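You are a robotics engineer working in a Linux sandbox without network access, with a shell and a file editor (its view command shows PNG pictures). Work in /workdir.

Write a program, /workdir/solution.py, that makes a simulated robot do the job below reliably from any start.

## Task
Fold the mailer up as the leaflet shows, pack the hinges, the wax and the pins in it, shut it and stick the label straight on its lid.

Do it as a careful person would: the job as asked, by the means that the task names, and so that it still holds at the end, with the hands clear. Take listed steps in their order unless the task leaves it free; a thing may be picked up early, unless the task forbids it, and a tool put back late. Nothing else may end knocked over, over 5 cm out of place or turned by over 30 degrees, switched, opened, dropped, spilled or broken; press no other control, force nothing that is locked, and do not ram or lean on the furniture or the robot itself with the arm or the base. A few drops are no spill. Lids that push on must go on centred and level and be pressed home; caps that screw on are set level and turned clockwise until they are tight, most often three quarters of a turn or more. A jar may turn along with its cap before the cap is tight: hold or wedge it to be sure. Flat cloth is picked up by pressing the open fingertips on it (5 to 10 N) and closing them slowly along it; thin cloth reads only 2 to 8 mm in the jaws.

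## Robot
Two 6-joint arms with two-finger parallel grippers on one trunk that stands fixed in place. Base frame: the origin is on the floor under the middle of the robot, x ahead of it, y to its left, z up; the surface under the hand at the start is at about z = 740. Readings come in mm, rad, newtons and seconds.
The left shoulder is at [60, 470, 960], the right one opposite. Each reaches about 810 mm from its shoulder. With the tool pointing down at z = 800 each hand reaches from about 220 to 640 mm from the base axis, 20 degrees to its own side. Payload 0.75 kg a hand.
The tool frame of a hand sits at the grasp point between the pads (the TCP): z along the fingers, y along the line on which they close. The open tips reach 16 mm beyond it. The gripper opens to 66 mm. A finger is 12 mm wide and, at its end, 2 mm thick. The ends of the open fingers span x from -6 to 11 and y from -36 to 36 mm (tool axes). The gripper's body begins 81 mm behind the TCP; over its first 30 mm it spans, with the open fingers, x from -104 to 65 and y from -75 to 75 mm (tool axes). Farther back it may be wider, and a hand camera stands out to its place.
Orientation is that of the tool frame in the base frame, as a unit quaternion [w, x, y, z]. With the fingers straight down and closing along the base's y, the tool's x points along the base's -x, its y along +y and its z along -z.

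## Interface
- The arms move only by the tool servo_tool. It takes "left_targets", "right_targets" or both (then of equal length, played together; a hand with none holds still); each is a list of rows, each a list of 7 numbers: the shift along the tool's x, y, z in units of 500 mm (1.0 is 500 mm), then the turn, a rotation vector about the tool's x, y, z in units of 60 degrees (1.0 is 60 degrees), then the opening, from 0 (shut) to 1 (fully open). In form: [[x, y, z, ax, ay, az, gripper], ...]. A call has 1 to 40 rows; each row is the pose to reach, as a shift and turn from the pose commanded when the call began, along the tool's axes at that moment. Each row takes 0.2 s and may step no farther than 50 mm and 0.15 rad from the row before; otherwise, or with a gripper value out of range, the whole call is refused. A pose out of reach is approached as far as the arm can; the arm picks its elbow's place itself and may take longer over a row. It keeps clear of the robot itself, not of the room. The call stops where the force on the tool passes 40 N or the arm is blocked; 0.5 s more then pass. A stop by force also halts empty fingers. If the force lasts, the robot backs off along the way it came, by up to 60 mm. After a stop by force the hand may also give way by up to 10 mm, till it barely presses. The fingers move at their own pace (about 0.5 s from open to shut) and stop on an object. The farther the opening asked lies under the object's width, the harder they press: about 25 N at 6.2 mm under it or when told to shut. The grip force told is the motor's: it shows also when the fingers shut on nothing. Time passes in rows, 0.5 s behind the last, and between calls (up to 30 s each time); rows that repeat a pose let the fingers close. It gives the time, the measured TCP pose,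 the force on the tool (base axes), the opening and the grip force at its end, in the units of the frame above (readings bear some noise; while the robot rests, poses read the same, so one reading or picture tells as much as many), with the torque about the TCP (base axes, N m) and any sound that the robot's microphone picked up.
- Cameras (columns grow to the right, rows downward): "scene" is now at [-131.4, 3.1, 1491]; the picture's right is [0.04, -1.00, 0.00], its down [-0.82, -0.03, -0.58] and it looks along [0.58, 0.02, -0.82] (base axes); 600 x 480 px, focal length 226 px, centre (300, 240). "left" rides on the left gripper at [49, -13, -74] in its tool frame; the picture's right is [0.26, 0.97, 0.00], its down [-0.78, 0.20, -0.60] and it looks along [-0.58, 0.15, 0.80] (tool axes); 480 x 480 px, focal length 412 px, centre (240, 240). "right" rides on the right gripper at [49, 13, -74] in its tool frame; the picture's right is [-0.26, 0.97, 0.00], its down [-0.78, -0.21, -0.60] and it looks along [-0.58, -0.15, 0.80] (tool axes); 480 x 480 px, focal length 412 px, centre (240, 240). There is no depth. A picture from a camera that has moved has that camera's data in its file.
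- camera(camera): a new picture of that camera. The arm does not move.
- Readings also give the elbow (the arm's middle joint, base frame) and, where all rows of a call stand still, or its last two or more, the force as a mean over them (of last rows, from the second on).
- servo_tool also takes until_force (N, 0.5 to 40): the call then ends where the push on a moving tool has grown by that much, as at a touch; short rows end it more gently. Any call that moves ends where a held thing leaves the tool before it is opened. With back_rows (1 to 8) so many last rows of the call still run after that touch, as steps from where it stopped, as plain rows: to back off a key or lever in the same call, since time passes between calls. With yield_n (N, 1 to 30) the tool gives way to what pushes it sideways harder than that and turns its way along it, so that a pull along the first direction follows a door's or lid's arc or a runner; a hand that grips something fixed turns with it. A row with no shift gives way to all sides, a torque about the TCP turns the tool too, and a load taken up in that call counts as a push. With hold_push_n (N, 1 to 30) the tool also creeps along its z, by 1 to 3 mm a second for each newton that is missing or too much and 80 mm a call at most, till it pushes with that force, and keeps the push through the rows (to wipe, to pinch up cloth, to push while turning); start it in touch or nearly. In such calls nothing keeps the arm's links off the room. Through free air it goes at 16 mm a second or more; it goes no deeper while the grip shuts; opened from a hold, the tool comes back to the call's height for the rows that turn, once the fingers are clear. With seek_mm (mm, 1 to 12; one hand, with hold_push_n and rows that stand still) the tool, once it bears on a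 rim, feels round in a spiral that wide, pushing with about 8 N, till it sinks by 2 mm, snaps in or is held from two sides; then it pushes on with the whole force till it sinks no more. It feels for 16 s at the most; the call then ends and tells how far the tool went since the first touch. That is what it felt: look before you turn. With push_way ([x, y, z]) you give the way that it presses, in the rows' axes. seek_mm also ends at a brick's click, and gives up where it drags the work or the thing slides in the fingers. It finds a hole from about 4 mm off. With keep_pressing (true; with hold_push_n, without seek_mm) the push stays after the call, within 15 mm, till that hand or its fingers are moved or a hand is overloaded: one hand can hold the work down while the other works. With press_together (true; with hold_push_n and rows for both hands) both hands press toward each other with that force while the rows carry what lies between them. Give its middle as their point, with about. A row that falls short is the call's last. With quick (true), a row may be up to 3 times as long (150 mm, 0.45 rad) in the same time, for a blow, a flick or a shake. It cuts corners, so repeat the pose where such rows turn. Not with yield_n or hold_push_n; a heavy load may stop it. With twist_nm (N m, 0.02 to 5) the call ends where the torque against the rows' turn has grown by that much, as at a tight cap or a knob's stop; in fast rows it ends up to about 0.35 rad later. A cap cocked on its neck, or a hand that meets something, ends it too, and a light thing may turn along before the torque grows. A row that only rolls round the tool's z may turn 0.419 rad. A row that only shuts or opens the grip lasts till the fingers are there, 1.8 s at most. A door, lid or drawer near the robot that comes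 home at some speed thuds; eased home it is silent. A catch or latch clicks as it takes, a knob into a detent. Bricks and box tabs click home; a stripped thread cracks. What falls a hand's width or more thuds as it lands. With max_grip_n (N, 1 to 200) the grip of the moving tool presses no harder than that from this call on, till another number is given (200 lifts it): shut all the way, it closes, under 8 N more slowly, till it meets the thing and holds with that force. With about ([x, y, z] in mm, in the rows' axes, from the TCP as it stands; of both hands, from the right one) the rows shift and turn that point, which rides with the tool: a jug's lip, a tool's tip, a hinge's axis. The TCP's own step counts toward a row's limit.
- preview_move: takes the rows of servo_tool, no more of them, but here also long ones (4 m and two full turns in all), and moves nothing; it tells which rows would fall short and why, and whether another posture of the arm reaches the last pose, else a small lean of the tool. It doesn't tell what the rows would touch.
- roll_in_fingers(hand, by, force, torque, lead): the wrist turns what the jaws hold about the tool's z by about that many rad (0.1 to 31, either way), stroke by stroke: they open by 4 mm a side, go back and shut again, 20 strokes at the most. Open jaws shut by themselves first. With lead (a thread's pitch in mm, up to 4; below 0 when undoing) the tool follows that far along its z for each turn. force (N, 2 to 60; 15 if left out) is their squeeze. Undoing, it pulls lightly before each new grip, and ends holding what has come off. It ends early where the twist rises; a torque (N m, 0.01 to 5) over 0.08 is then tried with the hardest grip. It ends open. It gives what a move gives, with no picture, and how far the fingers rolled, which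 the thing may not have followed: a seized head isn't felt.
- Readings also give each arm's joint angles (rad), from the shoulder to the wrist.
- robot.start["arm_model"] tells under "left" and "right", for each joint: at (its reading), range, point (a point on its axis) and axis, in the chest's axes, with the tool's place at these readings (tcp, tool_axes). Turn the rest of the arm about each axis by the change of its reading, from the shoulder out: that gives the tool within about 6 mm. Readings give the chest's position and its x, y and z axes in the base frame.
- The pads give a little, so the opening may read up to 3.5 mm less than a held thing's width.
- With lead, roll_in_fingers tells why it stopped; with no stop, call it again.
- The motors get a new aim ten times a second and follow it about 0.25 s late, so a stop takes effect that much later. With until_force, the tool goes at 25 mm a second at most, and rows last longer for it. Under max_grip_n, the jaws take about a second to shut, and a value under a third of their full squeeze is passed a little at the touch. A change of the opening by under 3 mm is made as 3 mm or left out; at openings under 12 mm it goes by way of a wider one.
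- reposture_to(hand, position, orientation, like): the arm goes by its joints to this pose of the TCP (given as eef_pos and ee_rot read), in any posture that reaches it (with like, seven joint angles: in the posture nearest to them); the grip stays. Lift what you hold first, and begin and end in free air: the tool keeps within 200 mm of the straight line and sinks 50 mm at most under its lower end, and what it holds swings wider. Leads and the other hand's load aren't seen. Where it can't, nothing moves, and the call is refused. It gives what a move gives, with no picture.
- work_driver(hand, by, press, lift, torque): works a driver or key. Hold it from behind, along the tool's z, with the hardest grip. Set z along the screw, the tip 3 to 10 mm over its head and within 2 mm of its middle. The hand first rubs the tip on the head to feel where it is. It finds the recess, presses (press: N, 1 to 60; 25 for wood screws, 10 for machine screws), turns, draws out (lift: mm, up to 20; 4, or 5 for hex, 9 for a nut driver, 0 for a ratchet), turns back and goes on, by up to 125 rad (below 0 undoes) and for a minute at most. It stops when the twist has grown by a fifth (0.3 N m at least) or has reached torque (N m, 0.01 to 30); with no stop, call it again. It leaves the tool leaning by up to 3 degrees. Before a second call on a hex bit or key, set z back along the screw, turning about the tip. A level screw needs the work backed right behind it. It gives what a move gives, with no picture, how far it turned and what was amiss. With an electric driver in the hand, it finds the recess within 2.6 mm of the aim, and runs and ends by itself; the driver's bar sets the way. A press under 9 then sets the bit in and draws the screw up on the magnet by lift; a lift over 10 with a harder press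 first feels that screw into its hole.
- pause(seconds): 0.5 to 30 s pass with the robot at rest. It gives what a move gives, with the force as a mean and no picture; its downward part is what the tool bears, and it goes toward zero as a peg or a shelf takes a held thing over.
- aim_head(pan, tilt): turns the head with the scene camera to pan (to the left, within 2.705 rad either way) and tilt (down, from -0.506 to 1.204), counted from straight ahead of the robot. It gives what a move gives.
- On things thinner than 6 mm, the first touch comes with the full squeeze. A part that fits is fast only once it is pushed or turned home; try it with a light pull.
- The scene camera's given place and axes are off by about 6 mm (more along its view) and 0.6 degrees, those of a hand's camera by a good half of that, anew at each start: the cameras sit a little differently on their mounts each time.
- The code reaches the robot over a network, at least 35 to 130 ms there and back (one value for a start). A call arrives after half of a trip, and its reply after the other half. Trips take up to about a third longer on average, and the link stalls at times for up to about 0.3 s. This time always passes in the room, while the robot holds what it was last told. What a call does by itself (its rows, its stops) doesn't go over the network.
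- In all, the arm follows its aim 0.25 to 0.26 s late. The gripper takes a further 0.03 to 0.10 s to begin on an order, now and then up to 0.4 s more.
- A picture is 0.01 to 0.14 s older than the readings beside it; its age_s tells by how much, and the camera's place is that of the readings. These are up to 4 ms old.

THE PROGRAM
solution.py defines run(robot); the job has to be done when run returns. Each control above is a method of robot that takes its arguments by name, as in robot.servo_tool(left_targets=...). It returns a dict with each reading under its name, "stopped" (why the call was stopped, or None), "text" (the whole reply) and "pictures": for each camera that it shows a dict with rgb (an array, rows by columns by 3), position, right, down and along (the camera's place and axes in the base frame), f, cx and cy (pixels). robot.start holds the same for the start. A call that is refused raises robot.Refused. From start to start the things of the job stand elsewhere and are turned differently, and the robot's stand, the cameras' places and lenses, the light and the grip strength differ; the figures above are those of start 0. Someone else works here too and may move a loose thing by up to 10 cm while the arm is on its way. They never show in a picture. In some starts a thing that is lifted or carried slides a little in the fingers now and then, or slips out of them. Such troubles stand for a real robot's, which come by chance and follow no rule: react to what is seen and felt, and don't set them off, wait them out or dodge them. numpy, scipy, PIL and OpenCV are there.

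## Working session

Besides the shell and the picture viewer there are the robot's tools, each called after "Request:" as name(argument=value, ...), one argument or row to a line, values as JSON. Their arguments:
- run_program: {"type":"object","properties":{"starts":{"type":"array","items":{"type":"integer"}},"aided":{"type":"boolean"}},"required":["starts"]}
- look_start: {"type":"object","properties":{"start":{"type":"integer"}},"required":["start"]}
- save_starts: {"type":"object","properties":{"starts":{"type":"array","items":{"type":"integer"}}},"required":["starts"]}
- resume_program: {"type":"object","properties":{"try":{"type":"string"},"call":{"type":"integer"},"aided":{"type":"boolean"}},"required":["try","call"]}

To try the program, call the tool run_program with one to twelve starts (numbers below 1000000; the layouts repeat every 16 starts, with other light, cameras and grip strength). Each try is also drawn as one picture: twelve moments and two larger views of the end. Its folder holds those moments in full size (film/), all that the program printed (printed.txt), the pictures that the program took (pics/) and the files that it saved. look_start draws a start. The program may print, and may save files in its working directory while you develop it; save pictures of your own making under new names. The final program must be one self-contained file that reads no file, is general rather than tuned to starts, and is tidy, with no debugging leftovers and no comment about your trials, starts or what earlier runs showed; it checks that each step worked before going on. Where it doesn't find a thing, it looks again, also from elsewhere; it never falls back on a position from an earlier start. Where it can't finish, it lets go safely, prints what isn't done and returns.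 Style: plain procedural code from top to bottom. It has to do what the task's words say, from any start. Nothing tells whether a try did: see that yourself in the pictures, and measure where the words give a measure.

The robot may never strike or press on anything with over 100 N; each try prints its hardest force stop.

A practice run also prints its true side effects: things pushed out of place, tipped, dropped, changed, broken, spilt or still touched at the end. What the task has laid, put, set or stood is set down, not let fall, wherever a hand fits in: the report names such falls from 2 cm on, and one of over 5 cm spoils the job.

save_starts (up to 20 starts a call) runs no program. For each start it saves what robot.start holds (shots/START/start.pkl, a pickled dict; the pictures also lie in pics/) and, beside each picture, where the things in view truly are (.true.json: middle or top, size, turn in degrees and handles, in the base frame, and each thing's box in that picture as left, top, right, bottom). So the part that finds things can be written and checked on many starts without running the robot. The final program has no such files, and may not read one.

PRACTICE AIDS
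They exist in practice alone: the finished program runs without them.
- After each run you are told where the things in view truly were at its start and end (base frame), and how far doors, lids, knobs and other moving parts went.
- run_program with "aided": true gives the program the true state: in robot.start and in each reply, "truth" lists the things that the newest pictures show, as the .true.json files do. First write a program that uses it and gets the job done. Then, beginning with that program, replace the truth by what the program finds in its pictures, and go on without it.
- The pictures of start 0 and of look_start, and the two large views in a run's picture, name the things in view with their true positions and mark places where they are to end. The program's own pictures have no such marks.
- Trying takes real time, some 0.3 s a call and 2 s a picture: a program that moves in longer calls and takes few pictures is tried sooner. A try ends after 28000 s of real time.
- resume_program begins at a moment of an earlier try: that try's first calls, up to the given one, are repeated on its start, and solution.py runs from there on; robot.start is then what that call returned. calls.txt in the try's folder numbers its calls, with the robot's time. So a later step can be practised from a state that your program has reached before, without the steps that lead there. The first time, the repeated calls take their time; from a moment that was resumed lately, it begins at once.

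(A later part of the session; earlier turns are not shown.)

```bash
cd /workdir; cat dev/p1_kin.py dev/p2_move.py dev/p3_model.py
```

```text
import numpy as np
import cv2
from scipy.ndimage import map_coordinates
from scipy.optimize import least_squares
from scipy.spatial import cKDTree
from scipy.spatial.transform import Rotation as Rot

HANDS = ('left', 'right')
SIDE = {'left': 1, 'right': -1}
TABLE = 740.0
UP = np.array([0.0, 0.0, 1.0])
DOWN = np.diag([-1.0, 1.0, -1.0])
JOINTS = [0, 1, 3, 4, 5, 6]
STIFFNESS = np.array([50.0, 265.0, 227.0, 14.0, 40.0, 10.0])
LAG = np.radians([0.14, 0.75, 0.44, 0.18, 0.18, 0.16])
TIP = np.array([2.0, 0.0, 16.0])
BODY = np.array([(x, y, z) for xs, ys, zs in (((-18, 25), (-76, 76), (-100, -76)), ((62,), (-25, 25), (-92, -74)), ((-108,), (-28, 0, 28), (-138, -98)), ((-25, 29), (-58, 58), (-48,)))
                 for x in xs for y in ys for z in zs], float)
S = {}


class Failed(Exception):
    pass


class Bumped(Exception):
    pass


def unit(v):
    v = np.asarray(v, float)
    return v / np.linalg.norm(v)


def expm(v):
    return cv2.Rodrigues(np.asarray(v, float))[0]


def logm(R):
    return Rot.from_matrix(R).as_rotvec()


def turn(axis, degrees):
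    return expm(unit(axis) * np.radians(degrees))


def rot_y(a):
    c, s, R = np.cos(a), np.sin(a), np.zeros(np.shape(a) + (3, 3))
    R[..., 1, 1], R[..., 0, 0], R[..., 2, 2], R[..., 0, 2], R[..., 2, 0] = 1, c, c, s, -s
    return R


def rot_z(a):
    c, s, R = np.cos(a), np.sin(a), np.zeros(np.shape(a) + (3, 3))
    R[..., 2, 2], R[..., 0, 0], R[..., 1, 1], R[..., 1, 0], R[..., 0, 1] = 1, c, c, s, -s
    return R


def wrap(a, period=2 * np.pi):
    return (a + period / 2) % period - period / 2


def frame(z, x_hint):
    z = unit(z)
    x = unit(np.asarray(x_hint, float) - z * np.dot(x_hint, z))
    return np.array([x, np.cross(z, x), z]).T


def shoulder(h):
    return np.array([60.0, 470.0 * SIDE[h], 960.0])


def fk(h, q):
    s = -SIDE[h]
    upper = rot_z(s * q[0]) @ rot_y(q[1])
    fore = upper @ rot_y(q[2])
    R = fore @ rot_z(s * q[3]) @ rot_y(q[4]) @ rot_z(s * q[5])
    return shoulder(h) + upper @ [59.55, 0, 300] + 300 * fore[:, 2] + 200 * R[:, 2], R


def ik(h, p, R, like=None):
    """Joint angles for one pose or an array of poses; with like, the solution nearest to those angles."""
    s = -SIDE[h]
    x, y, z = np.moveaxis(p - 200 * R[..., 2] - shoulder(h), -1, 0)
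    upper, crank = np.hypot(59.55, 300), np.arctan2(59.55, 300)
    bend = np.arccos(np.clip((x * x + y * y + z * z - upper ** 2 - 300 ** 2) / (600 * upper), -1, 1))
    waist = np.arctan2(y, x)
    lean = np.arctan2(np.hypot(x, y), z) - np.arctan2(300 * np.sin(bend), upper + 300 * np.cos(bend)) - crank
    W = (rot_z(waist) @ rot_y(lean + bend + crank)).swapaxes(-1, -2) @ R
    a, b, c = np.arctan2(W[..., 1, 2], W[..., 0, 2]), np.arccos(np.clip(W[..., 2, 2], -1, 1)), np.arctan2(W[..., 2, 1], -W[..., 2, 0])
    q = np.stack([s * waist, lean, bend + crank, s * a, b, s * c], -1)
    if like is None:
        return q
    both = [q, q * [1, 1, 1, 1, -1, 1] + [0, 0, 0, np.pi, 0, np.pi]]
    return min((like + wrap(x - like) for x in both), key=lambda x: np.abs(x - like).sum())


def true_fk(h, q, cal=None):
    """The tool's real pose at these joint readings; cal holds joint zeros, shoulder and camera mount errors."""
    cal = S['cal'][h] if cal is None else cal
    p, R = fk(h, q + cal[:6])
    B = expm(cal[9:12])
    return B @ (p - shoulder(h)) + shoulder(h) + cal[6:9], B @ R


def true_ik(h, p, R, like=None):
    cal = S['cal'][h]
    B = expm(cal[9:12])
    near = None if like is None else like + cal[:6]
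    return ik(h, B.T @ (p - shoulder(h) - cal[6:9]) + shoulder(h), B.T @ R, near) - cal[:6]


def read_pose(reply, h):
    w, x, y, z = reply[h + '_ee_rot']
    return np.array(reply[h + '_eef_pos'], float), Rot.from_quat([x, y, z, w]).as_matrix()


def joints(h, reply=None):
    reply = S['reply'] if reply is None else reply
    return ik(h, *read_pose(reply, h), np.array(reply[h + '_joint angles'])[JOINTS])


def where(h, point=TIP):
    p, R = true_fk(h, joints(h))
    return p + R @ point


def sag(q):
    """How far the arm's own weight bends its joints."""
    elbow, forearm = 0.06 * np.cos(q[1]) + 0.3 * np.sin(q[1]), 0.3 * np.sin(q[1] + q[2])
    return np.array([0.04, 1.25 + 15 * elbow + 3 * forearm, 0.87 + 3 * forearm, 0, 0, 0]) / STIFFNESS


def jacobian(h, q, point=np.zeros(3)):
    """How a point of the tool moves (mm) and the tool turns for each joint's radian."""
    s = -SIDE[h]
    upper = rot_z(s * q[0]) @ rot_y(q[1])
    fore = upper @ rot_y(q[2])
    rolled = fore @ rot_z(s * q[3])
    p, R = fk(h, q)
    elbow, wrist = shoulder(h) + upper @ [59.55, 0, 300], p - 200 * R[:, 2]
    axes = np.array([s * UP, upper[:, 1], upper[:, 1], s * fore[:, 2], rolled[:, 1], s * R[:, 2]])
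    pivots = np.array([shoulder(h), shoulder(h), elbow, wrist, wrist, wrist])
    return np.vstack([np.cross(axes, p + R @ point - pivots).T, axes.T])


def begin(robot):
    S.update(robot=robot, reply=robot.start, cal={'scene': np.zeros(6)}, places=[], clicks=0, unsure=set(), trained=[], pinched=[], items={},
             seen={panel: 0.0 for panel in PANELS}, outcomes=[], fast=[],
             green={name: np.array([-0.18, -0.1]) for name in PRIOR}, warmth={name: [] for name in PRIOR},
             dice=np.random.default_rng(1), sent={}, aim={}, grip={}, push={}, way={}, trim={}, bent={}, mount={})
    for h in HANDS:
        p, R = read_pose(robot.start, h)
        pic = robot.start['pictures'][h]
        S['cal'][h] = np.zeros(18)
        S['grip'][h], S['way'][h], S['trim'][h] = 1.0, np.zeros(6), np.zeros(6)
        S['mount'][h] = (R.T @ (pic['position'] - p), R.T @ pic_axes(pic))
        take_stock(h)


def take_stock(h):
    """At the start and after a stop, a hand's command is known only roughly, from where the hand is."""
    S['aim'][h], S['push'][h], S['bent'][h] = joints(h), np.zeros(3), np.zeros(6)
    S['sent'][h] = fk(h, S['aim'][h] - 0.75 * sag(S['aim'][h]))
    S['unsure'].add(h)


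def set_anew(h):
    """In free air: gives the robot a command that is known exactly."""
    q = S['aim'][h] - sag(S['aim'][h])
    p, R = S['sent'][h] = fk(h, q)
    call('reposture_to', hand=h, position=p.tolist(), orientation=np.roll(Rot.from_matrix(R).as_quat(), 1).tolist(), like=np.insert(q, 2, 0).tolist())
    S['unsure'].remove(h)


def call(tool, **arguments):
    """Uses one of the robot's controls, keeps its readings, and counts the clicks that were heard."""
    S['reply'] = getattr(S['robot'], tool)(**arguments)
    S['clicks'] += S['reply']['text'].count('click')
    return S['reply']


def pic_axes(pic):
    return Rot.from_matrix(np.array([pic['right'], pic['down'], pic['along']]).T).as_matrix()


def aimed(h):
    return true_fk(h, S['aim'][h])


def at(point, R, tool_point=TIP, grip=None, push=(0, 0, 0)):
    """A way point: a point of the tool at a point of the room, pushing there with a force (N)."""
    return np.asarray(point, float) - R @ tool_point, R, grip, np.asarray(push, float), tool_point


def trace(h, points, step, after=None):
    """Rows of joint angles, opening and extra deflection along straight lines through the way points."""
    q, grip, push = after[:3] if after else (S['aim'][h], S['grip'][h], S['push'][h])
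    p, R = true_fk(h, q)
    rows = []
    for p1, R1, grip1, push1, tool_point in points:
        spin = logm(R.T @ R1)
        a, b = p + R @ tool_point, p1 + R1 @ tool_point
        n = int(np.ceil(max(1, np.linalg.norm(b - a) / step, np.linalg.norm(spin) / min(0.11, step / 120), np.linalg.norm(push1 - push) / 4)))
        grip = grip if grip1 is None else grip1
        for t in np.arange(1, n + 1) / n:
            Rt, force = R @ expm(spin * t), push + (push1 - push) * t
            q = true_ik(h, a + (b - a) * t - Rt @ tool_point, Rt, q)
            rows.append((q, grip, force, jacobian(h, q, tool_point)[:3].T @ force / 1000 / STIFFNESS))
        p, R, push = p1, R1, push1
    return rows


def bearable(h, q, way, deflection):
    """The share of a push that can be given without a stop for force, since the joints' friction counts toward that."""
    friction, push = 1000 * np.linalg.lstsq(jacobian(h, q).T, (STIFFNESS * [LAG * way, deflection]).T, rcond=None)[0][:3].T
    return next((share for share in (1, 0.9, 0.8, 0.7, 0.6) if np.linalg.norm(friction + share * push) < 33), 0.5)


def lead(h, rows):
    """Poses to command for the rows: each joint is led by the lag that its friction causes, and by what its weight and the push bend it."""
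    (p0, R0), q0, bent, way, steps = S['sent'][h], S['aim'][h], S['bent'][h], S['way'][h], []
    for (q, grip, force, deflection), (next_q, *_) in zip(rows, rows[1:] + rows[-1:]):
        motion = 3 * (next_q - q0) if force.any() else q - q0
        way = np.clip(way + (motion + 0.3 * (deflection - bent)) / np.radians(0.06), -1, 1)
        p, R = fk(h, q + way * LAG - sag(q) + S['trim'][h] + deflection * bearable(h, q, way, deflection))
        spin = logm(R0.T @ R)
        n = int(max(np.linalg.norm(p - p0) / 48, np.linalg.norm(spin) / 0.145)) + 1
        steps += [(p0 + (p - p0) * t, R0 @ expm(spin * t), min(float(grip), 1)) for t in np.arange(1, n + 1) / n]
        p0, R0, q0, bent = p, R, q, deflection
    S['aim'][h], S['way'][h], S['grip'][h], S['push'][h], S['bent'][h] = q, way, grip, force, bent
    return steps


def play(rows, **options):
    """Sends each hand its rows, spread over the same time. Tells whether all were played."""
    steps = {h: lead(h, rows[h]) for h in rows}
    count = max(map(len, steps.values()))
    for first in range(0, count, 40):
        targets = {}
        for h in steps:
            (p0, R0), part = S['sent'][h], [steps[h][k * len(steps[h]) // count] for k in range(first, min(first + 40, count))]
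            targets[h + '_targets'] = [[*map(float, R0.T @ (p - p0) / 500), *map(float, logm(R0.T @ R) / np.radians(60)), grip] for p, R, grip in part]
            S['sent'][h] = part[-1][:2]
        reply = call('servo_tool', **targets, **options)
        if reply['stopped'] or 'short by' in reply['text']:
            return halted(rows, reply)
    return True


def halted(moving, reply):
    """A hand that lost what it held or fell short can go on; a stop by force is a bump."""
    stop = reply['stopped'] or ''
    for h in HANDS:
        if h in moving or h in stop:
            take_stock(h)
        elif stop:
            S['unsure'].add(h)
    if 'limit' in stop or 'blocked' in stop:
        raise Bumped(stop)
    return False


def together(points, step=9):
    return play({h: trace(h, points[h], step) for h in points})


def move(h, *points, step=25, **options):
    return play({h: trace(h, points, step)}, **options)


def settle(h, tolerance=0.8, tries=3):
    """In free air: steers the joints on to their aim."""
    goal = S['aim'][h]
    for k in range(tries):
        q = joints(h)
        if np.linalg.norm(fk(h, goal)[0] - fk(h, q)[0]) < tolerance:
            break
        short = np.sign(goal - q) == np.sign(S['way'][h])
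        S['trim'][h] = S['trim'][h] + np.clip(goal - q, -0.02, 0.02) * short
        S['aim'][h] = q
        play({h: [(goal, S['grip'][h], np.zeros(3), np.zeros(6))]})
    S['trim'][h] = np.zeros(6)


def jaws(h, width, force=200):
    """Only opens or shuts the grip, and gives the opening that it comes to."""
    S['grip'][h] = width / 66
    return call('servo_tool', **{h + '_targets': [[0, 0, 0, 0, 0, 0, width / 66]]}, max_grip_n=force)[h + '_gripper_width']


def wait(seconds):
    call('pause', seconds=seconds)


def travel(h, *points, lift=None, step=25, **options):
    """Rises till the hand is over all that is near, crosses by turning the joints, and comes down through the way points."""
    height = max(rims(S['box'])[0][:, 2].max() + 25, TABLE + 110)
    lift = lift or (lambda p, R: height - (p + np.vstack([BODY, TIP]) @ R.T)[:, 2].min())

    def lifted(p, R):
        return p + UP * max(lift(p, R), 0), R

    q0, q1 = true_ik(h, *lifted(*aimed(h)), S['aim'][h]), true_ik(h, *lifted(*points[0][:2]))
    n = int(np.ceil(max(1, np.abs(q1 - q0) @ [14, 12, 10, 8, 8, 7.5] * 0.75, np.abs(q1 - q0).max() * 9)))
    middles = np.linspace(q0, q1, n + 1)
    poses = [true_fk(h, q) for q in middles]
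    lifts = np.array([lift(p, R) for p, R in poses])
    lifts = np.maximum((lifts - 12 * np.maximum(np.abs(np.arange(n + 1)[:, None] - np.arange(n + 1)) - 1, 0)).max(1), 0)
    clear = at(poses[0][0] + lifts[0] * UP, poses[0][1], np.zeros(3))
    if h in S['unsure']:
        move(h, clear)
        set_anew(h)
    rows = trace(h, [clear], 30)
    grip = S['grip'][h] if points[0][2] is None else points[0][2]
    rows += [(true_ik(h, p + up * UP, R, q), grip, np.zeros(3), np.zeros(6)) for q, (p, R), up in zip(middles[1:], poses[1:], lifts[1:])]
    return play({h: rows + trace(h, points, step, rows[-1])}, **options)


def park(h):
    home = at([230, 480 * SIDE[h], 1060], DOWN, grip=1)
    if np.linalg.norm(aimed(h)[0] - home[0]) > 25:
        travel(h, home)


def back_out():
    """Both hands let go, draw back the way they point, and park."""
    for h in sorted(HANDS, key=lambda hand: -where(hand)[2]):
        for _ in range(3):
            try:
                p, R = true_fk(h, joints(h))
                S['trim'][h] = np.zeros(6)
                if p[2] < TABLE + 220:
                    jaws(h, min(S['reply'][h + '_gripper_width'] + 12, 66))
                    move(h, at(p - 3 * R[:, 2], R, np.zeros(3)), at(p - 60 * R[:, 2] + 20 * UP, R, np.zeros(3)), step=12)
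                park(h)
                break
            except (Bumped, S['robot'].Refused):
                pass
# Panels of the blank: parent, a point of the crease (u, v), the way away from the crease, and the panel's length.
PANELS = {'front': ('floor', (0, -54), (0, -1), 55), 'back': ('floor', (0, 54), (0, 1), 55),
          'lid': ('back', (0, 109), (0, 1), 104.5), 'tuck': ('lid', (0, 213.5), (0, 1), 48.5)}
for end, sign in (('-', -1), ('+', 1)):
    PANELS.update({'front ear' + end: ('front', (95 * sign, -75), (sign, 0), 48), 'back ear' + end: ('back', (95 * sign, 75), (sign, 0), 48),
                   'outer' + end: ('floor', (98 * sign, 0), (sign, 0), 55), 'top' + end: ('outer' + end, (153 * sign, 0), (sign, 0), 7),
                   'inner' + end: ('top' + end, (160 * sign, 0), (sign, 0), 52), 'wing' + end: ('lid', (87 * sign, 173), (sign, 0), 46)})


def placed(panel, box=None):
    """Turn and shift that take a panel's points from the flat layout (u, v, w over the card's middle) to the room."""
    box = S['box'] if box is None else box
    if panel == 'floor':
        return rot_z(box['yaw']), np.array([box['x'], box['y'], TABLE + 1.5])
    parent, point, way, _ = PANELS[panel]
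    R, p = placed(parent, box)
    fold, point = expm(np.radians(box[panel]) * np.array([way[1], -way[0], 0])), np.array([*point, 0.0])
    return R @ fold, p + R @ (point - fold @ point)


def spot(panel, u, v, w=0.0, box=None):
    R, p = placed(panel, box)
    return p + R @ [u, v, w]


def crease(panel, along=0.0, box=None):
    """A point of the crease, the way out over the unfolded panel, the parent's normal and the axis of folding."""
    parent, point, way, _ = PANELS[panel]
    R, p = placed(parent, box)
    out, axis = R @ [*way, 0.0], R @ [way[1], -way[0], 0.0]
    return p + R @ [*point, 0.0] + along * axis, out, R[:, 2], axis


def both_halves(half):
    return half + [(-u, v) for u, v in half[::-1] if u]


SHAPES = {'floor': both_halves([(98, -54), (98, 54)]), 'front': both_halves([(0, -97), (8, -100), (12, -109), (95, -109), (95, -54)]),
          'back': both_halves([(95, 54), (95, 109)]), 'lid': both_halves([(87, 109), (87, 213.5)]),
          'tuck': both_halves([(83, 213.5), (83, 240), (80, 251), (72, 259), (61, 262)])}
for end, sign in (('-', -1), ('+', 1)):
    EAR = [(95, 56), (143, 58), (143, 90), (120, 104), (95, 106)]
    for name, shape in (('back ear', EAR), ('front ear', [(u, -v) for u, v in EAR]), ('outer', [(98, -54), (153, -54), (153, 54), (98, 54)]),
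                        ('top', [(153, -51), (160, -51), (160, 51), (153, 51)]),
                        ('inner', [(160, -51), (212, -48), (212, -39), (214, -38), (214, -18), (212, -17), (212, 17), (214, 18), (214, 38), (212, 39), (212, 48), (160, 51)]),
                        ('wing', [(87, 110), (100, 114), (112, 124), (124, 140), (133, 156), (133, 191), (87, 206)])):
        SHAPES[name + end] = [(u * sign, v) for u, v in shape]


def rim_points(shape, step=4.0):
    """Points along the longer edges of a shape, and the edges' directions there."""
    points, ways = [], []
    for a, b in zip(np.array(shape, float), np.roll(shape, -1, 0)):
        length = np.linalg.norm(b - a)
        for t in np.linspace(2.5, length - 2.5, int(length / step)) if length > 8 else []:
            points.append([*(a + (b - a) * t / length), 0])
            ways.append([*((b - a) / length), 0])
    return np.array(points), np.array(ways)


RIMS = {panel: rim_points(shape) for panel, shape in SHAPES.items()}
RIM_OWNER = np.concatenate([[panel] * len(RIMS[panel][0]) for panel in RIMS])


def rims(box):
    """All rim points of the mailer in the room, with their edges' directions and their panels' normals."""
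    poses = {panel: placed(panel, box) for panel in RIMS}
    return (np.vstack([RIMS[k][0] @ R.T + p for k, (R, p) in poses.items()]), np.vstack([RIMS[k][1] @ R.T for k, (R, p) in poses.items()]),
            np.vstack([np.tile(R[:, 2], (len(RIMS[k][0]), 1)) for k, (R, p) in poses.items()]))


def at_origin(box):
    return dict(box, x=0.0, y=0.0, yaw=0.0)
```

```bash
cd /workdir; cat dev/p4_see.py dev/p7_look.py
```

```text
PRIOR = {h: np.r_[np.radians([1, 0.7, 0.7, 3, 2, 4]), 5, 5, 3, np.radians([0.5] * 3), 2.5, 2.5, 4, np.radians([0.35] * 3)] for h in HANDS}
PRIOR['scene'] = np.r_[7, 7, 7, np.radians([0.6] * 3)]


def camera_pose(view, cal):
    if view['name'] == 'scene':
        return view['given'][0] + cal[:3], expm(cal[3:]) @ view['given'][1]
    p, R = true_fk(view['name'], view['joints'], cal)
    offset, axes = S['mount'][view['name']]
    return p + R @ (offset + cal[12:15]), R @ expm(cal[15:]) @ axes


def look(name):
    pic = S['robot'].camera(camera=name)['pictures'][name]
    rgb = cv2.GaussianBlur(np.asarray(pic['rgb'], np.float32), (0, 0), 0.7) + 4
    return prepared(dict(name=name, rgb=rgb, f=pic['f'], centre=np.array([pic['cx'], pic['cy']]) - 0.5,
                         given=(np.array(pic['position']), pic_axes(pic)), joints=joints(name) if name in HANDS else None))


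def prepared(view):
    """Adds the camera's real pose, and each pixel's lightness, redness, blueness and brownness, on a scale from the table's green to the card's brown."""
    name = view['name']
    view['eye'], view['axes'] = camera_pose(view, S['cal'][name])
    view['light'], tint = view['rgb'].mean(2), np.log(view['rgb'][..., ::2] / view['rgb'][..., 1:2])
    light = from_above(view, view['light'])
    near = (np.abs(MAP_X - 480) < 200) & (np.abs(MAP_Y - 130) < 560) & (light > 70)
    above, view['level'] = from_above(view, tint)[near], np.median(light[near]) if near.any() else 130
    green = above[(above[:, 0] < -0.06) & (above[:, 1] < 0.12)]
    if len(green) > 150:
        S['green'][name] = np.median(green, 0)
    warmth = (above - S['green'][name]) @ [1, -1]
    if (warmth > 0.27).sum() > 1200 and len(S['warmth'][name]) < 7:
        S['warmth'][name].append(np.median(warmth[warmth > 0.27]))
    view['red'], view['blue'] = np.moveaxis(tint - S['green'][name], -1, 0) * 0.53 / np.median(S['warmth'][name] or [0.53])
    view['brown'] = 2 * view['red'] - view['blue']
    return view


def project(view, points):
    x = (points - view['eye']) @ view['axes']
    return x[..., :2] / np.maximum(x[..., 2:], 10) * view['f'] + view['centre']


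def sample(image, pixels, outside=np.nan):
    return map_coordinates(image, [pixels[..., 1], pixels[..., 0]], order=1, cval=outside)


def seen_from(view, box):
    """The same view with its camera given in the mailer's own frame."""
    M = rot_z(box['yaw'])
    return dict(view, eye=M.T @ (view['eye'] - [box['x'], box['y'], 0]), axes=M.T @ view['axes'])


def card_mask(view, box):
    mask = np.zeros(view['red'].shape, np.uint8)
    for panel, shape in SHAPES.items():
        R, p = placed(panel, box)
        for w in (-1.5, 0, 1.5):
            corners = project(view, np.c_[shape, np.full(len(shape), w)] @ R.T + p)
            cv2.fillPoly(mask, [np.round(np.clip(corners, -3000, 3000) * 16).astype(np.int32)], 1, shift=4)
    return mask


def silhouette(view, box):
    """Rim points that should stand out against the table: their numbers, the face that each is on, and the way out in the picture."""
    P, T, N = rims(box)
    x = project(view, P)
    t = project(view, P + T) - x
    n = t[:, ::-1] * [-1, 1] / (np.linalg.norm(t, axis=1, keepdims=True) + 1e-9)
    index, n = np.tile(np.arange(len(P)), 2), np.vstack([n, -n])
    face = 1.5 * np.sign(((project(view, P + N) - x)[index] * n).sum(1))[:, None]
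    x = project(view, P[index] + face * N[index])
    mask = card_mask(view, box).astype(np.float32)
    free = sum(sample(mask, x + d * n, 1) for d in (2, 4)) < 0.1
    return index[free], face[free], n[free]


def find_edges(view, x, n, reach):
    """Along each way out, the place within reach where the brown card ends; and whether there is one, and light enough to tell."""
    steps = np.arange(-reach - 4, reach + 4.1, 0.5)
    line = x[:, None] + n[:, None] * steps[:, None]
    brown, light = sample(view['brown'], line), sample(view['light'], line)
    inside, outside, lit = brown[:, :-16], brown[:, 16:], np.minimum(light[:, :-16], light[:, 16:]) > 50
    likely = (inside - outside > 0.33) & (inside > 0.55) & (inside < 1.65) & (outside < 0.62) & lit
    drop = np.where(likely, brown[:, 6:-10] - brown[:, 10:-6], 0)
    return x + n * steps[8 + drop.argmax(1)][:, None], drop.max(1) > 0.12, lit.any(1)


def fit_view(view, box, reaches):
    """Moves the camera round the mailer till the outline lies on the picture's edges."""
    near, shape = seen_from(view, box), at_origin(box)
    P, _, N = rims(shape)
    for reach in reaches:
        index, face, n = silhouette(near, shape)
        points = P[index] + face * N[index]
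        target, found, lit = find_edges(near, project(near, points), n, reach)
        if found.sum() < 30:
            return None

        def moved(a):
            return dict(near, eye=near['eye'] + a[:3], axes=expm(a[3:] / 300) @ near['axes'])

        fit = least_squares(lambda a: np.r_[((project(moved(a), points) - target) * n).sum(1)[found], a * 0.02], np.zeros(6), loss='cauchy', f_scale=max(reach / 5, 0.7), max_nfev=12)
        near = moved(fit.x)
    good = (np.abs(fit.fun[:-6]) < 1.5).sum()
    return dict(name=view['name'], joints=view['joints'], given=view['given'], eye=near['eye'], axes=near['axes'], good=good, share=good / lit.sum(),
                weight=np.linalg.cholesky(fit.jac.T @ fit.jac + 1e-6 * np.eye(6)).T / 5)


def disagreement(fit, cal, pose):
    eye, axes = camera_pose(fit, cal)
    M = rot_z(pose[2])
    return fit['weight'] @ np.r_[M.T @ (eye - [pose[0], pose[1], 0]) - fit['eye'], logm(M.T @ axes @ fit['axes'].T) * 300]


def adjust(learn):
    """Finds the mailer's place from the views of it; with learn, also the errors of arms and cameras from all views so far."""
    places, names = S['places'] if learn else S['places'][-1:], list(PRIOR) if learn else []
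    cuts = np.cumsum([len(PRIOR[name]) for name in names], dtype=int)

    def unpack(x):
        *errors, poses = np.split(x, cuts)
        return dict(S['cal'], **{name: e * PRIOR[name] for name, e in zip(names, errors)}), poses.reshape(-1, 3) / [1, 1, 100], errors

    def misses(x):
        cal, poses, errors = unpack(x)
        return np.concatenate([disagreement(fit, cal[fit['name']], pose) for place, pose in zip(places, poses) for fit in place['fits']] + errors)

    start = np.concatenate([S['cal'][name] / PRIOR[name] for name in names] + [place['pose'] * [1, 1, 100] for place in places])
    result = least_squares(misses, start, loss='soft_l1', max_nfev=15)
    S['cal'], poses, _ = unpack(result.x)
    for place, pose in zip(places, poses):
        place['pose'] = pose
    S['box'].update(x=poses[-1][0], y=poses[-1][1], yaw=poses[-1][2])
    return np.sqrt(np.mean(result.fun ** 2))


def new_place():
    S['places'] = [place for place in S['places'] if place['fits']] + [dict(pose=np.array([S['box'][k] for k in ('x', 'y', 'yaw')]), fits=[])]


CELL = 4.0
MAP_X, MAP_Y = np.meshgrid(np.arange(0, 1000, CELL), np.arange(-640, 840, CELL), indexing='ij')


def cells(points):
    """Column and row in the map of the table for points of the room."""
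    return (np.asarray(points)[..., 1::-1] - [MAP_Y[0, 0], MAP_X[0, 0]]) / CELL


def from_above(view, image, height=0.0):
    pixels = project(view, np.dstack([MAP_X, MAP_Y, np.full(MAP_X.shape, TABLE + height)])).astype(np.float32)
    return cv2.remap(image, pixels[..., 0], pixels[..., 1], cv2.INTER_LINEAR)


def table_and_card(view):
    """Maps of where the bare table and where brown card are seen."""
    red, blue, light = (from_above(view, image) for image in (view['red'], view['blue'], view['light']))
    return (np.abs(red) < 0.1) & (np.abs(blue) < 0.12) & (light > 50), (red > 0.18) & (red < 0.55) & (blue < -0.04) & (blue > -0.4) & (light > 50)


def disk(radius):
    return cv2.getStructuringElement(cv2.MORPH_ELLIPSE, (2 * radius + 1, 2 * radius + 1))


def footprint(points):
    """The map of the cells that lie within the outline of some points."""
    return cv2.fillConvexPoly(np.zeros(MAP_X.shape, np.uint8), cv2.convexHull(np.round(cells(points)).astype(np.int32)), 1)


def map_things(view):
    """Maps the table top, and how high the things round the mailer stand: small boxes, the dark label feeder, tall things."""
    table, card = table_and_card(view)
    _, blobs, stats, _ = cv2.connectedComponentsWithStats(cv2.morphologyEx(table.astype(np.uint8), cv2.MORPH_OPEN, disk(3)))
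    green = np.isin(blobs, 1 + np.flatnonzero(stats[1:, 4] * CELL ** 2 > 60000))
    S['table'] = footprint(np.c_[MAP_X[green], MAP_Y[green]])
    small = sum((footprint(item_corners(*item)) for item in S['items'].values() if not in_mailer(item)), 0 * S['table'])
    known = (cv2.dilate(shadow(view, S['box']), disk(3)) > 0) | (cv2.dilate(small, disk(7)) > 0) | (card & (MAP_X < 720))
    things = ~table & ~known & (cv2.erode(S['table'], disk(4)) > 0) & (np.abs(MAP_Y) < 720)
    count, blobs, stats, _ = cv2.connectedComponentsWithStats(cv2.morphologyEx(things.astype(np.uint8), cv2.MORPH_OPEN, disk(2)))
    light, heights = from_above(view, view['light']), np.zeros(count, np.float32)
    for k in range(1, count):
        area, dark = stats[k, 4] * CELL ** 2, np.mean(light[blobs == k] < 0.8 * np.median(light[table]))
        heights[k] = 0 if area < 900 else 76 if area > 12000 and dark > 0.4 else 300 if MAP_X[blobs == k].max() > 760 else 26
    heights = np.maximum(heights[blobs], np.float32(26) * (small > 0))
    if 'label' in S:
        heights[footprint(item_corners((*S['label'][:2] + 36 * rot_z(S['label'][2])[:2, 1], S['label'][2], 0), (120, 142, 75))) > 0] = 76
    S['heights'] = cv2.dilate(heights, disk(2))
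    # The leaflet leans back, so a hand may come nearer to it than to its foot.
    wide = cv2.dilate(S['heights'] * (S['heights'] > 40), disk(5))
    S['bulk'] = np.where(wide > 100, np.clip(1.5 * CELL * np.cumsum(wide > 100, 0), 45, 300), np.maximum(wide, S['heights'])).astype(np.float32)
    S['free'] = cv2.morphologyEx(table.astype(np.uint8), cv2.MORPH_CLOSE, disk(2)) * (S['heights'] == 0)


def shadow(view, box):
    """The map of the table that the mailer hides from the camera."""
    mask, eye = np.zeros(MAP_X.shape, np.uint8), view['eye']
    for panel, shape in SHAPES.items():
        R, p = placed(panel, box)
        rays = np.c_[shape, np.zeros(len(shape))] @ R.T + p - eye
        cv2.fillPoly(mask, [np.round(cells(eye + rays * (TABLE - eye[2]) / np.minimum(rays[:, 2:], -30)) * 16).astype(np.int32)], 1, shift=4)
    return mask


def spot_mailer(view, turns, within=130):
    """The place and turn, among those given, at which the mailer's outline covers most card and least table."""
    table, card = table_and_card(view)
    picture, best = card.astype(np.float32) - table, (-np.inf,)
    for yaw in turns:
        box = dict(S['box'], yaw=yaw)
        stamp = shadow(view, box).astype(np.float32)
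        stamp = 2 * stamp - cv2.dilate(stamp, np.ones((9, 9)))
        x, y, w, h = cv2.boundingRect((stamp != 0).astype(np.uint8))
        scores = cv2.matchTemplate(picture, stamp[y:y + h, x:x + w], cv2.TM_CCORR)
        row, column = (np.indices(scores.shape) - [[[y]], [[x]]]) * CELL
        k = np.unravel_index(np.where(np.hypot(row, column) < within, scores, -np.inf).argmax(), scores.shape)
        best = max(best, (scores[k] / np.abs(stamp).sum(), box['x'] + row[k], box['y'] + column[k], yaw))
    return best


ITEMS = {'wax': (85, 36, 20), 'hinges': (88, 44, 26), 'pins': (60, 40, 24)}


def item_corners(place, size):
    """The corners of a small box that stands at (x, y, yaw, height of its foot)."""
    return np.array([(a, b, c) for c in (1, 0) for a in (-0.5, 0.5) for b in (-0.5, 0.5)]) * size @ rot_z(place[2]).T + [place[0], place[1], TABLE + place[3]]


def in_box_frame(points):
    M, origin = placed('floor')
    return (points - origin) @ M


def in_mailer(item):
    return S['box']['outer+'] > 60 and (np.abs(in_box_frame(item_corners(*item).mean(0))[:2]) < [92, 54]).all()


def item_tint(view, name):
    """Above 0 where a pixel has the colour of the orange, the blue or the green box; card in the shade comes near to orange."""
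    red, blue, shade = view['red'], view['blue'], np.maximum(np.log(view['level'] / view['light']), 0)
    return {'wax': red - blue - 0.8 - 0.55 * shade, 'hinges': blue - red - 0.55, 'pins': 3 * np.minimum(-red, -blue) - 0.25}[name] * (view['light'] > 28)


def item_mask(view, name, reach=22, purity=0.0):
    """What lies within the largest group of patches of a small box's colour; its white band and print split the colour up."""
    tint = cv2.morphologyEx(item_tint(view, name), cv2.MORPH_OPEN, disk(2))
    colour = (tint > max(purity * tint.max(), 0)).astype(np.uint8)
    groups = cv2.connectedComponents(cv2.dilate(colour, disk(reach)))[1] * colour
    if not groups.any():
        return colour
    pixels = np.argwhere(groups == np.bincount(groups[groups > 0]).argmax())[:, ::-1]
    return cv2.fillConvexPoly(0 * colour, cv2.convexHull(pixels.astype(np.int32)), 1)


def item_fit(view, name, purity):
    """A small box as a picture from above shows it, lying flat or on its side, and how many pixels its outline misses by."""
    pixels = np.argwhere(item_mask(view, name, 22, purity))[:, ::-1]
    if len(pixels) < 1000:
        return None, np.inf
    ways, (length, width, height) = rot_z(np.arange(0, 6.28, 0.15))[:, :2, 0], ITEMS[name]
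    extent, ray = (pixels @ ways.T).max(0) + 0.5, view['axes'] @ [*(pixels.mean(0) - view['centre']) / view['f'], 1]
    x, y, _ = view['eye'] + ray * (TABLE + height - view['eye'][2]) / ray[2]
    foot = 3.0 * in_mailer(((x, y, 0, 0), ITEMS[name]))
    fits = [(least_squares(lambda a: (project(view, item_corners((*a, foot), size)) @ ways.T).max(0) - extent, [x, y, yaw], x_scale=[1, 1, 0.03], loss='soft_l1'), size)
            for size in ((length, width, height), (length, height, width)) for yaw in (0, 1, 2)]
    fit, size = min(fits, key=lambda option: option[0].cost * (1 if option[1][2] == height else 2))
    return (np.r_[fit.x, foot], size), np.abs(fit.fun).mean()


def item_in(view, name):
    return min((item_fit(view, name, purity) for purity in (0, 0.25, 0.5)), key=lambda found: found[1])


def item_spots(view, name):
    """The places on the table where the scene camera shows most of a small box's colour."""
    score = cv2.GaussianBlur(from_above(view, np.clip(item_tint(view, name) + 0.05, 0, 0.3) * (view['light'] > 28), 15), (0, 0), 5)
    score, spots = score * S['table'] * (S['heights'] < 40) * (MAP_X < 740) * (MAP_Y > -120), []
    for _ in range(2):
        spots.append(np.array([MAP_X.flat[score.argmax()], MAP_Y.flat[score.argmax()]]))
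        score = score * (np.hypot(MAP_X - spots[-1][0], MAP_Y - spots[-1][1]) > 120)
    return spots
def viewpoints(h, targets, distances, lowest):
    """Reachable poses of a hand, clear of everything, from which its camera looks at one of the targets; with their joint angles."""
    draw, (offset, axes) = S['dice'].uniform, S['mount'][h]
    R = np.array([lean(draw(-180, 180), draw(48, 90), draw(-180, 180)) for _ in range(2500)])
    along = R @ axes[:, 2]
    p = np.array(targets)[S['dice'].integers(len(targets), size=len(R))] - along * draw(*distances, (len(R), 1)) - R @ offset
    body = p[:, None] + np.vstack([BODY, TIP]) @ R.swapaxes(1, 2)
    clear = cKDTree(rims(S['box'])[0]).query(body)[0].min(1) > 70
    good = clear & (along[:, 2] < -np.sin(np.radians(lowest))) & (strain(h, p[:, None], R[:, None]) < 0.75) & (body[..., 2].min(1) > TABLE + 95) & (p[:, 1] * SIDE[h] > -170)
    return p[good], R[good], ik(h, p[good], R[good])


def look_from(h, p, R):
    travel(h, at(p, R, np.zeros(3), 1))
    return look(h)


def look_down(h, target, distance):
    """A picture of a point from as nearly straight above as the hand can get."""
    offset, axes = S['mount'][h]
    ways = [(frame(lean(azimuth, elevation, 0)[:, 2], rot_z(np.radians(spin))[:, 0]) @ axes.T, (90 - elevation) / 40)
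            for spin in range(0, 360, 20) for azimuth, elevation in [(0, 90)] + [(a, e) for e in (78, 66, 54) for a in range(0, 360, 45)]]
    R = np.array([R for R, _ in ways])
    p = target - distance * R @ axes[:, 2] - R @ offset
    near = cKDTree(rims(S['box'])[0]).query(p[:, None] + np.vstack([BODY, TIP + [0, 35, 0], TIP - [0, 35, 0]]) @ R.swapaxes(1, 2))[0].min(1) < 40
    strains = strain(h, p[:, None], R[:, None]) + 9 * near
    k = np.argmin(np.where(strains < 0.95, np.maximum(strains, 0.5) + [price for _, price in ways] + 0.05 * np.abs(ik(h, p, R) - S['aim'][h]).max(1), 99 + strains))
    return look_from(h, p[k], R[k]) if strains[k] < 0.95 else look(h)


def find_in_scene(turns, within):
    """With both hands out of the way, finds the mailer roughly in the scene camera's picture and maps what stands round it."""
    for h in HANDS:
        park(h)
    view, box = look('scene'), S['box']
    _, box['x'], box['y'], box['yaw'] = spot_mailer(view, box['yaw'] + np.radians(np.arange(-turns, turns + 1, 4)), within)
    new_place()
    add_fit(fit_view(view, box, (4, 3, 2)), 30, 0.3)
    map_things(view)
    return view


def add_fit(fit, count, share):
    """Corrects the mailer's place by a fitted view, if enough of the outline was found in it."""
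    if fit is None or fit['good'] < count or fit['share'] < share:
        return False
    S['places'][-1]['fits'].append(fit)
    adjust(False)
    return True


def blank_views(h):
    return viewpoints(h, [spot('floor', u, v) for u in (-60, 0, 60) for v in (-20, 50, 120)], (230, 300), 48)


def calibrate(h, count=14):
    """Looks at the flat blank from many postures, and learns from that where the hand and its camera really are."""
    for _ in range(3):
        find_in_scene(180, 400)
        cal, (p, R, q) = dict(S['cal']), blank_views(h)
        if len(p) < count:
            break
        weighted, chosen, known = q * [2, 2, 2, 1.2, 1.5, 0.6], [int(np.argmin(R[:, 2] @ S['mount'][h][1][:, 2]))], 0
        while len(chosen) < count:
            chosen.append(int(np.linalg.norm(weighted[:, None] - weighted[chosen], axis=-1).min(1).argmax()))
        k = chosen[0]
        while chosen:
            k = min(chosen, key=lambda i: np.abs(q[i] - q[k]).max())
            chosen.remove(k)
            view = look_from(h, p[k], R[k])
            box = S['box'] if known > 2 else dict(S['box'], **dict(zip(('x', 'y', 'yaw'), spot_mailer(view, S['box']['yaw'] + np.radians(np.arange(-12, 13, 3)))[1:])))
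            fit = fit_view(view, box, (25, 15, 8, 4, 3, 3))
            if fit and fit['good'] > 55 and fit['share'] > 0.55:
                S['places'][-1]['fits'].append(fit)
                known += 1
                if known in (1, 2, 4, 7):
                    adjust(True)
        misfit, place = adjust(True), S['places'][-1]
        before = here()[0]
        find_in_scene(180, 400)
        if known > count / 2 and misfit < 1 and np.linalg.norm((here()[0] - before)[:2]) < 10 and abs(wrap(here()[0, 2] - before[2])) < 0.05:
            S['trained'].append(h)
            return
        place['fits'], S['cal'] = [], cal
    raise Failed('the %s hand cannot get a good look at the mailer' % h)


def expect(likely, *others):
    """Notes the angles that a step should leave some panels at, and what else may come of it."""
    S['box'].update(likely)
    S['outcomes'] = list(others)


def telling_views(h, p, R, q):
    """Pictures from two or three poses that together show most of the panels, above all of those that were worked on."""
    box, view, (offset, axes) = S['box'], lens(h), S['mount'][h]
    gains = np.array([insight(dict(view, eye=eye, axes=M), box) for eye, M in zip(p + R @ offset, R @ axes)])
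    wanted = np.array([(panel not in locked(box)) * (1 + 4 * (box[panel] != S['seen'][panel])) for panel in PANELS])
    known, views, price = np.zeros(len(PANELS)), [], np.zeros(len(p))
    while len(views) < 3:
        worth = (3 / (known + 3) - 3 / (known + gains + 3)) @ wanted - price - 0.25 * np.abs(q - S['aim'][h]).max(1)
        if len(views) == 2 and worth.max() < 0.5:
            break
        k = worth.argmax()
        views.append(look_from(h, p[k], R[k]))
        known, price = known + gains[k], price + np.maximum(1 - np.linalg.norm(p + R @ offset - views[-1]['eye'], axis=1) / 200, 0)
    return views


def locate(h=None):
    """Finds the mailer's place and the angles of its panels by a hand's camera; where that fails, it searches more widely."""
    for search in range(4):
        if search:
            find_in_scene(40 if search < 2 else 180, 250)
        box, points = S['box'], rims(S['box'])[0]
        middles = [(points[RIM_OWNER == panel].mean(0) + points.mean(0)) / 2 for panel in PANELS if box[panel] != S['seen'][panel]]
        choices = {hand: viewpoints(hand, [spot('floor', 0, 15), points.mean(0)] + middles, (290, 400), 50) for hand in S['trained']}
        if h is None or search or len(choices[h][0]) < 40:
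            h = max(choices, key=lambda hand: len(choices[hand][0]))
        park(other(h))
        guesses = [dict(box, **angles) for angles in [{}] + S['outcomes'] + [S['seen']]]
        if len(choices[h][0]) and make_out(telling_views(h, *(values[:120] for values in choices[h])), guesses):
            S['seen'], S['outcomes'] = {panel: S['box'][panel] for panel in PANELS}, []
            return
    raise Failed('the mailer cannot be seen well enough')
```

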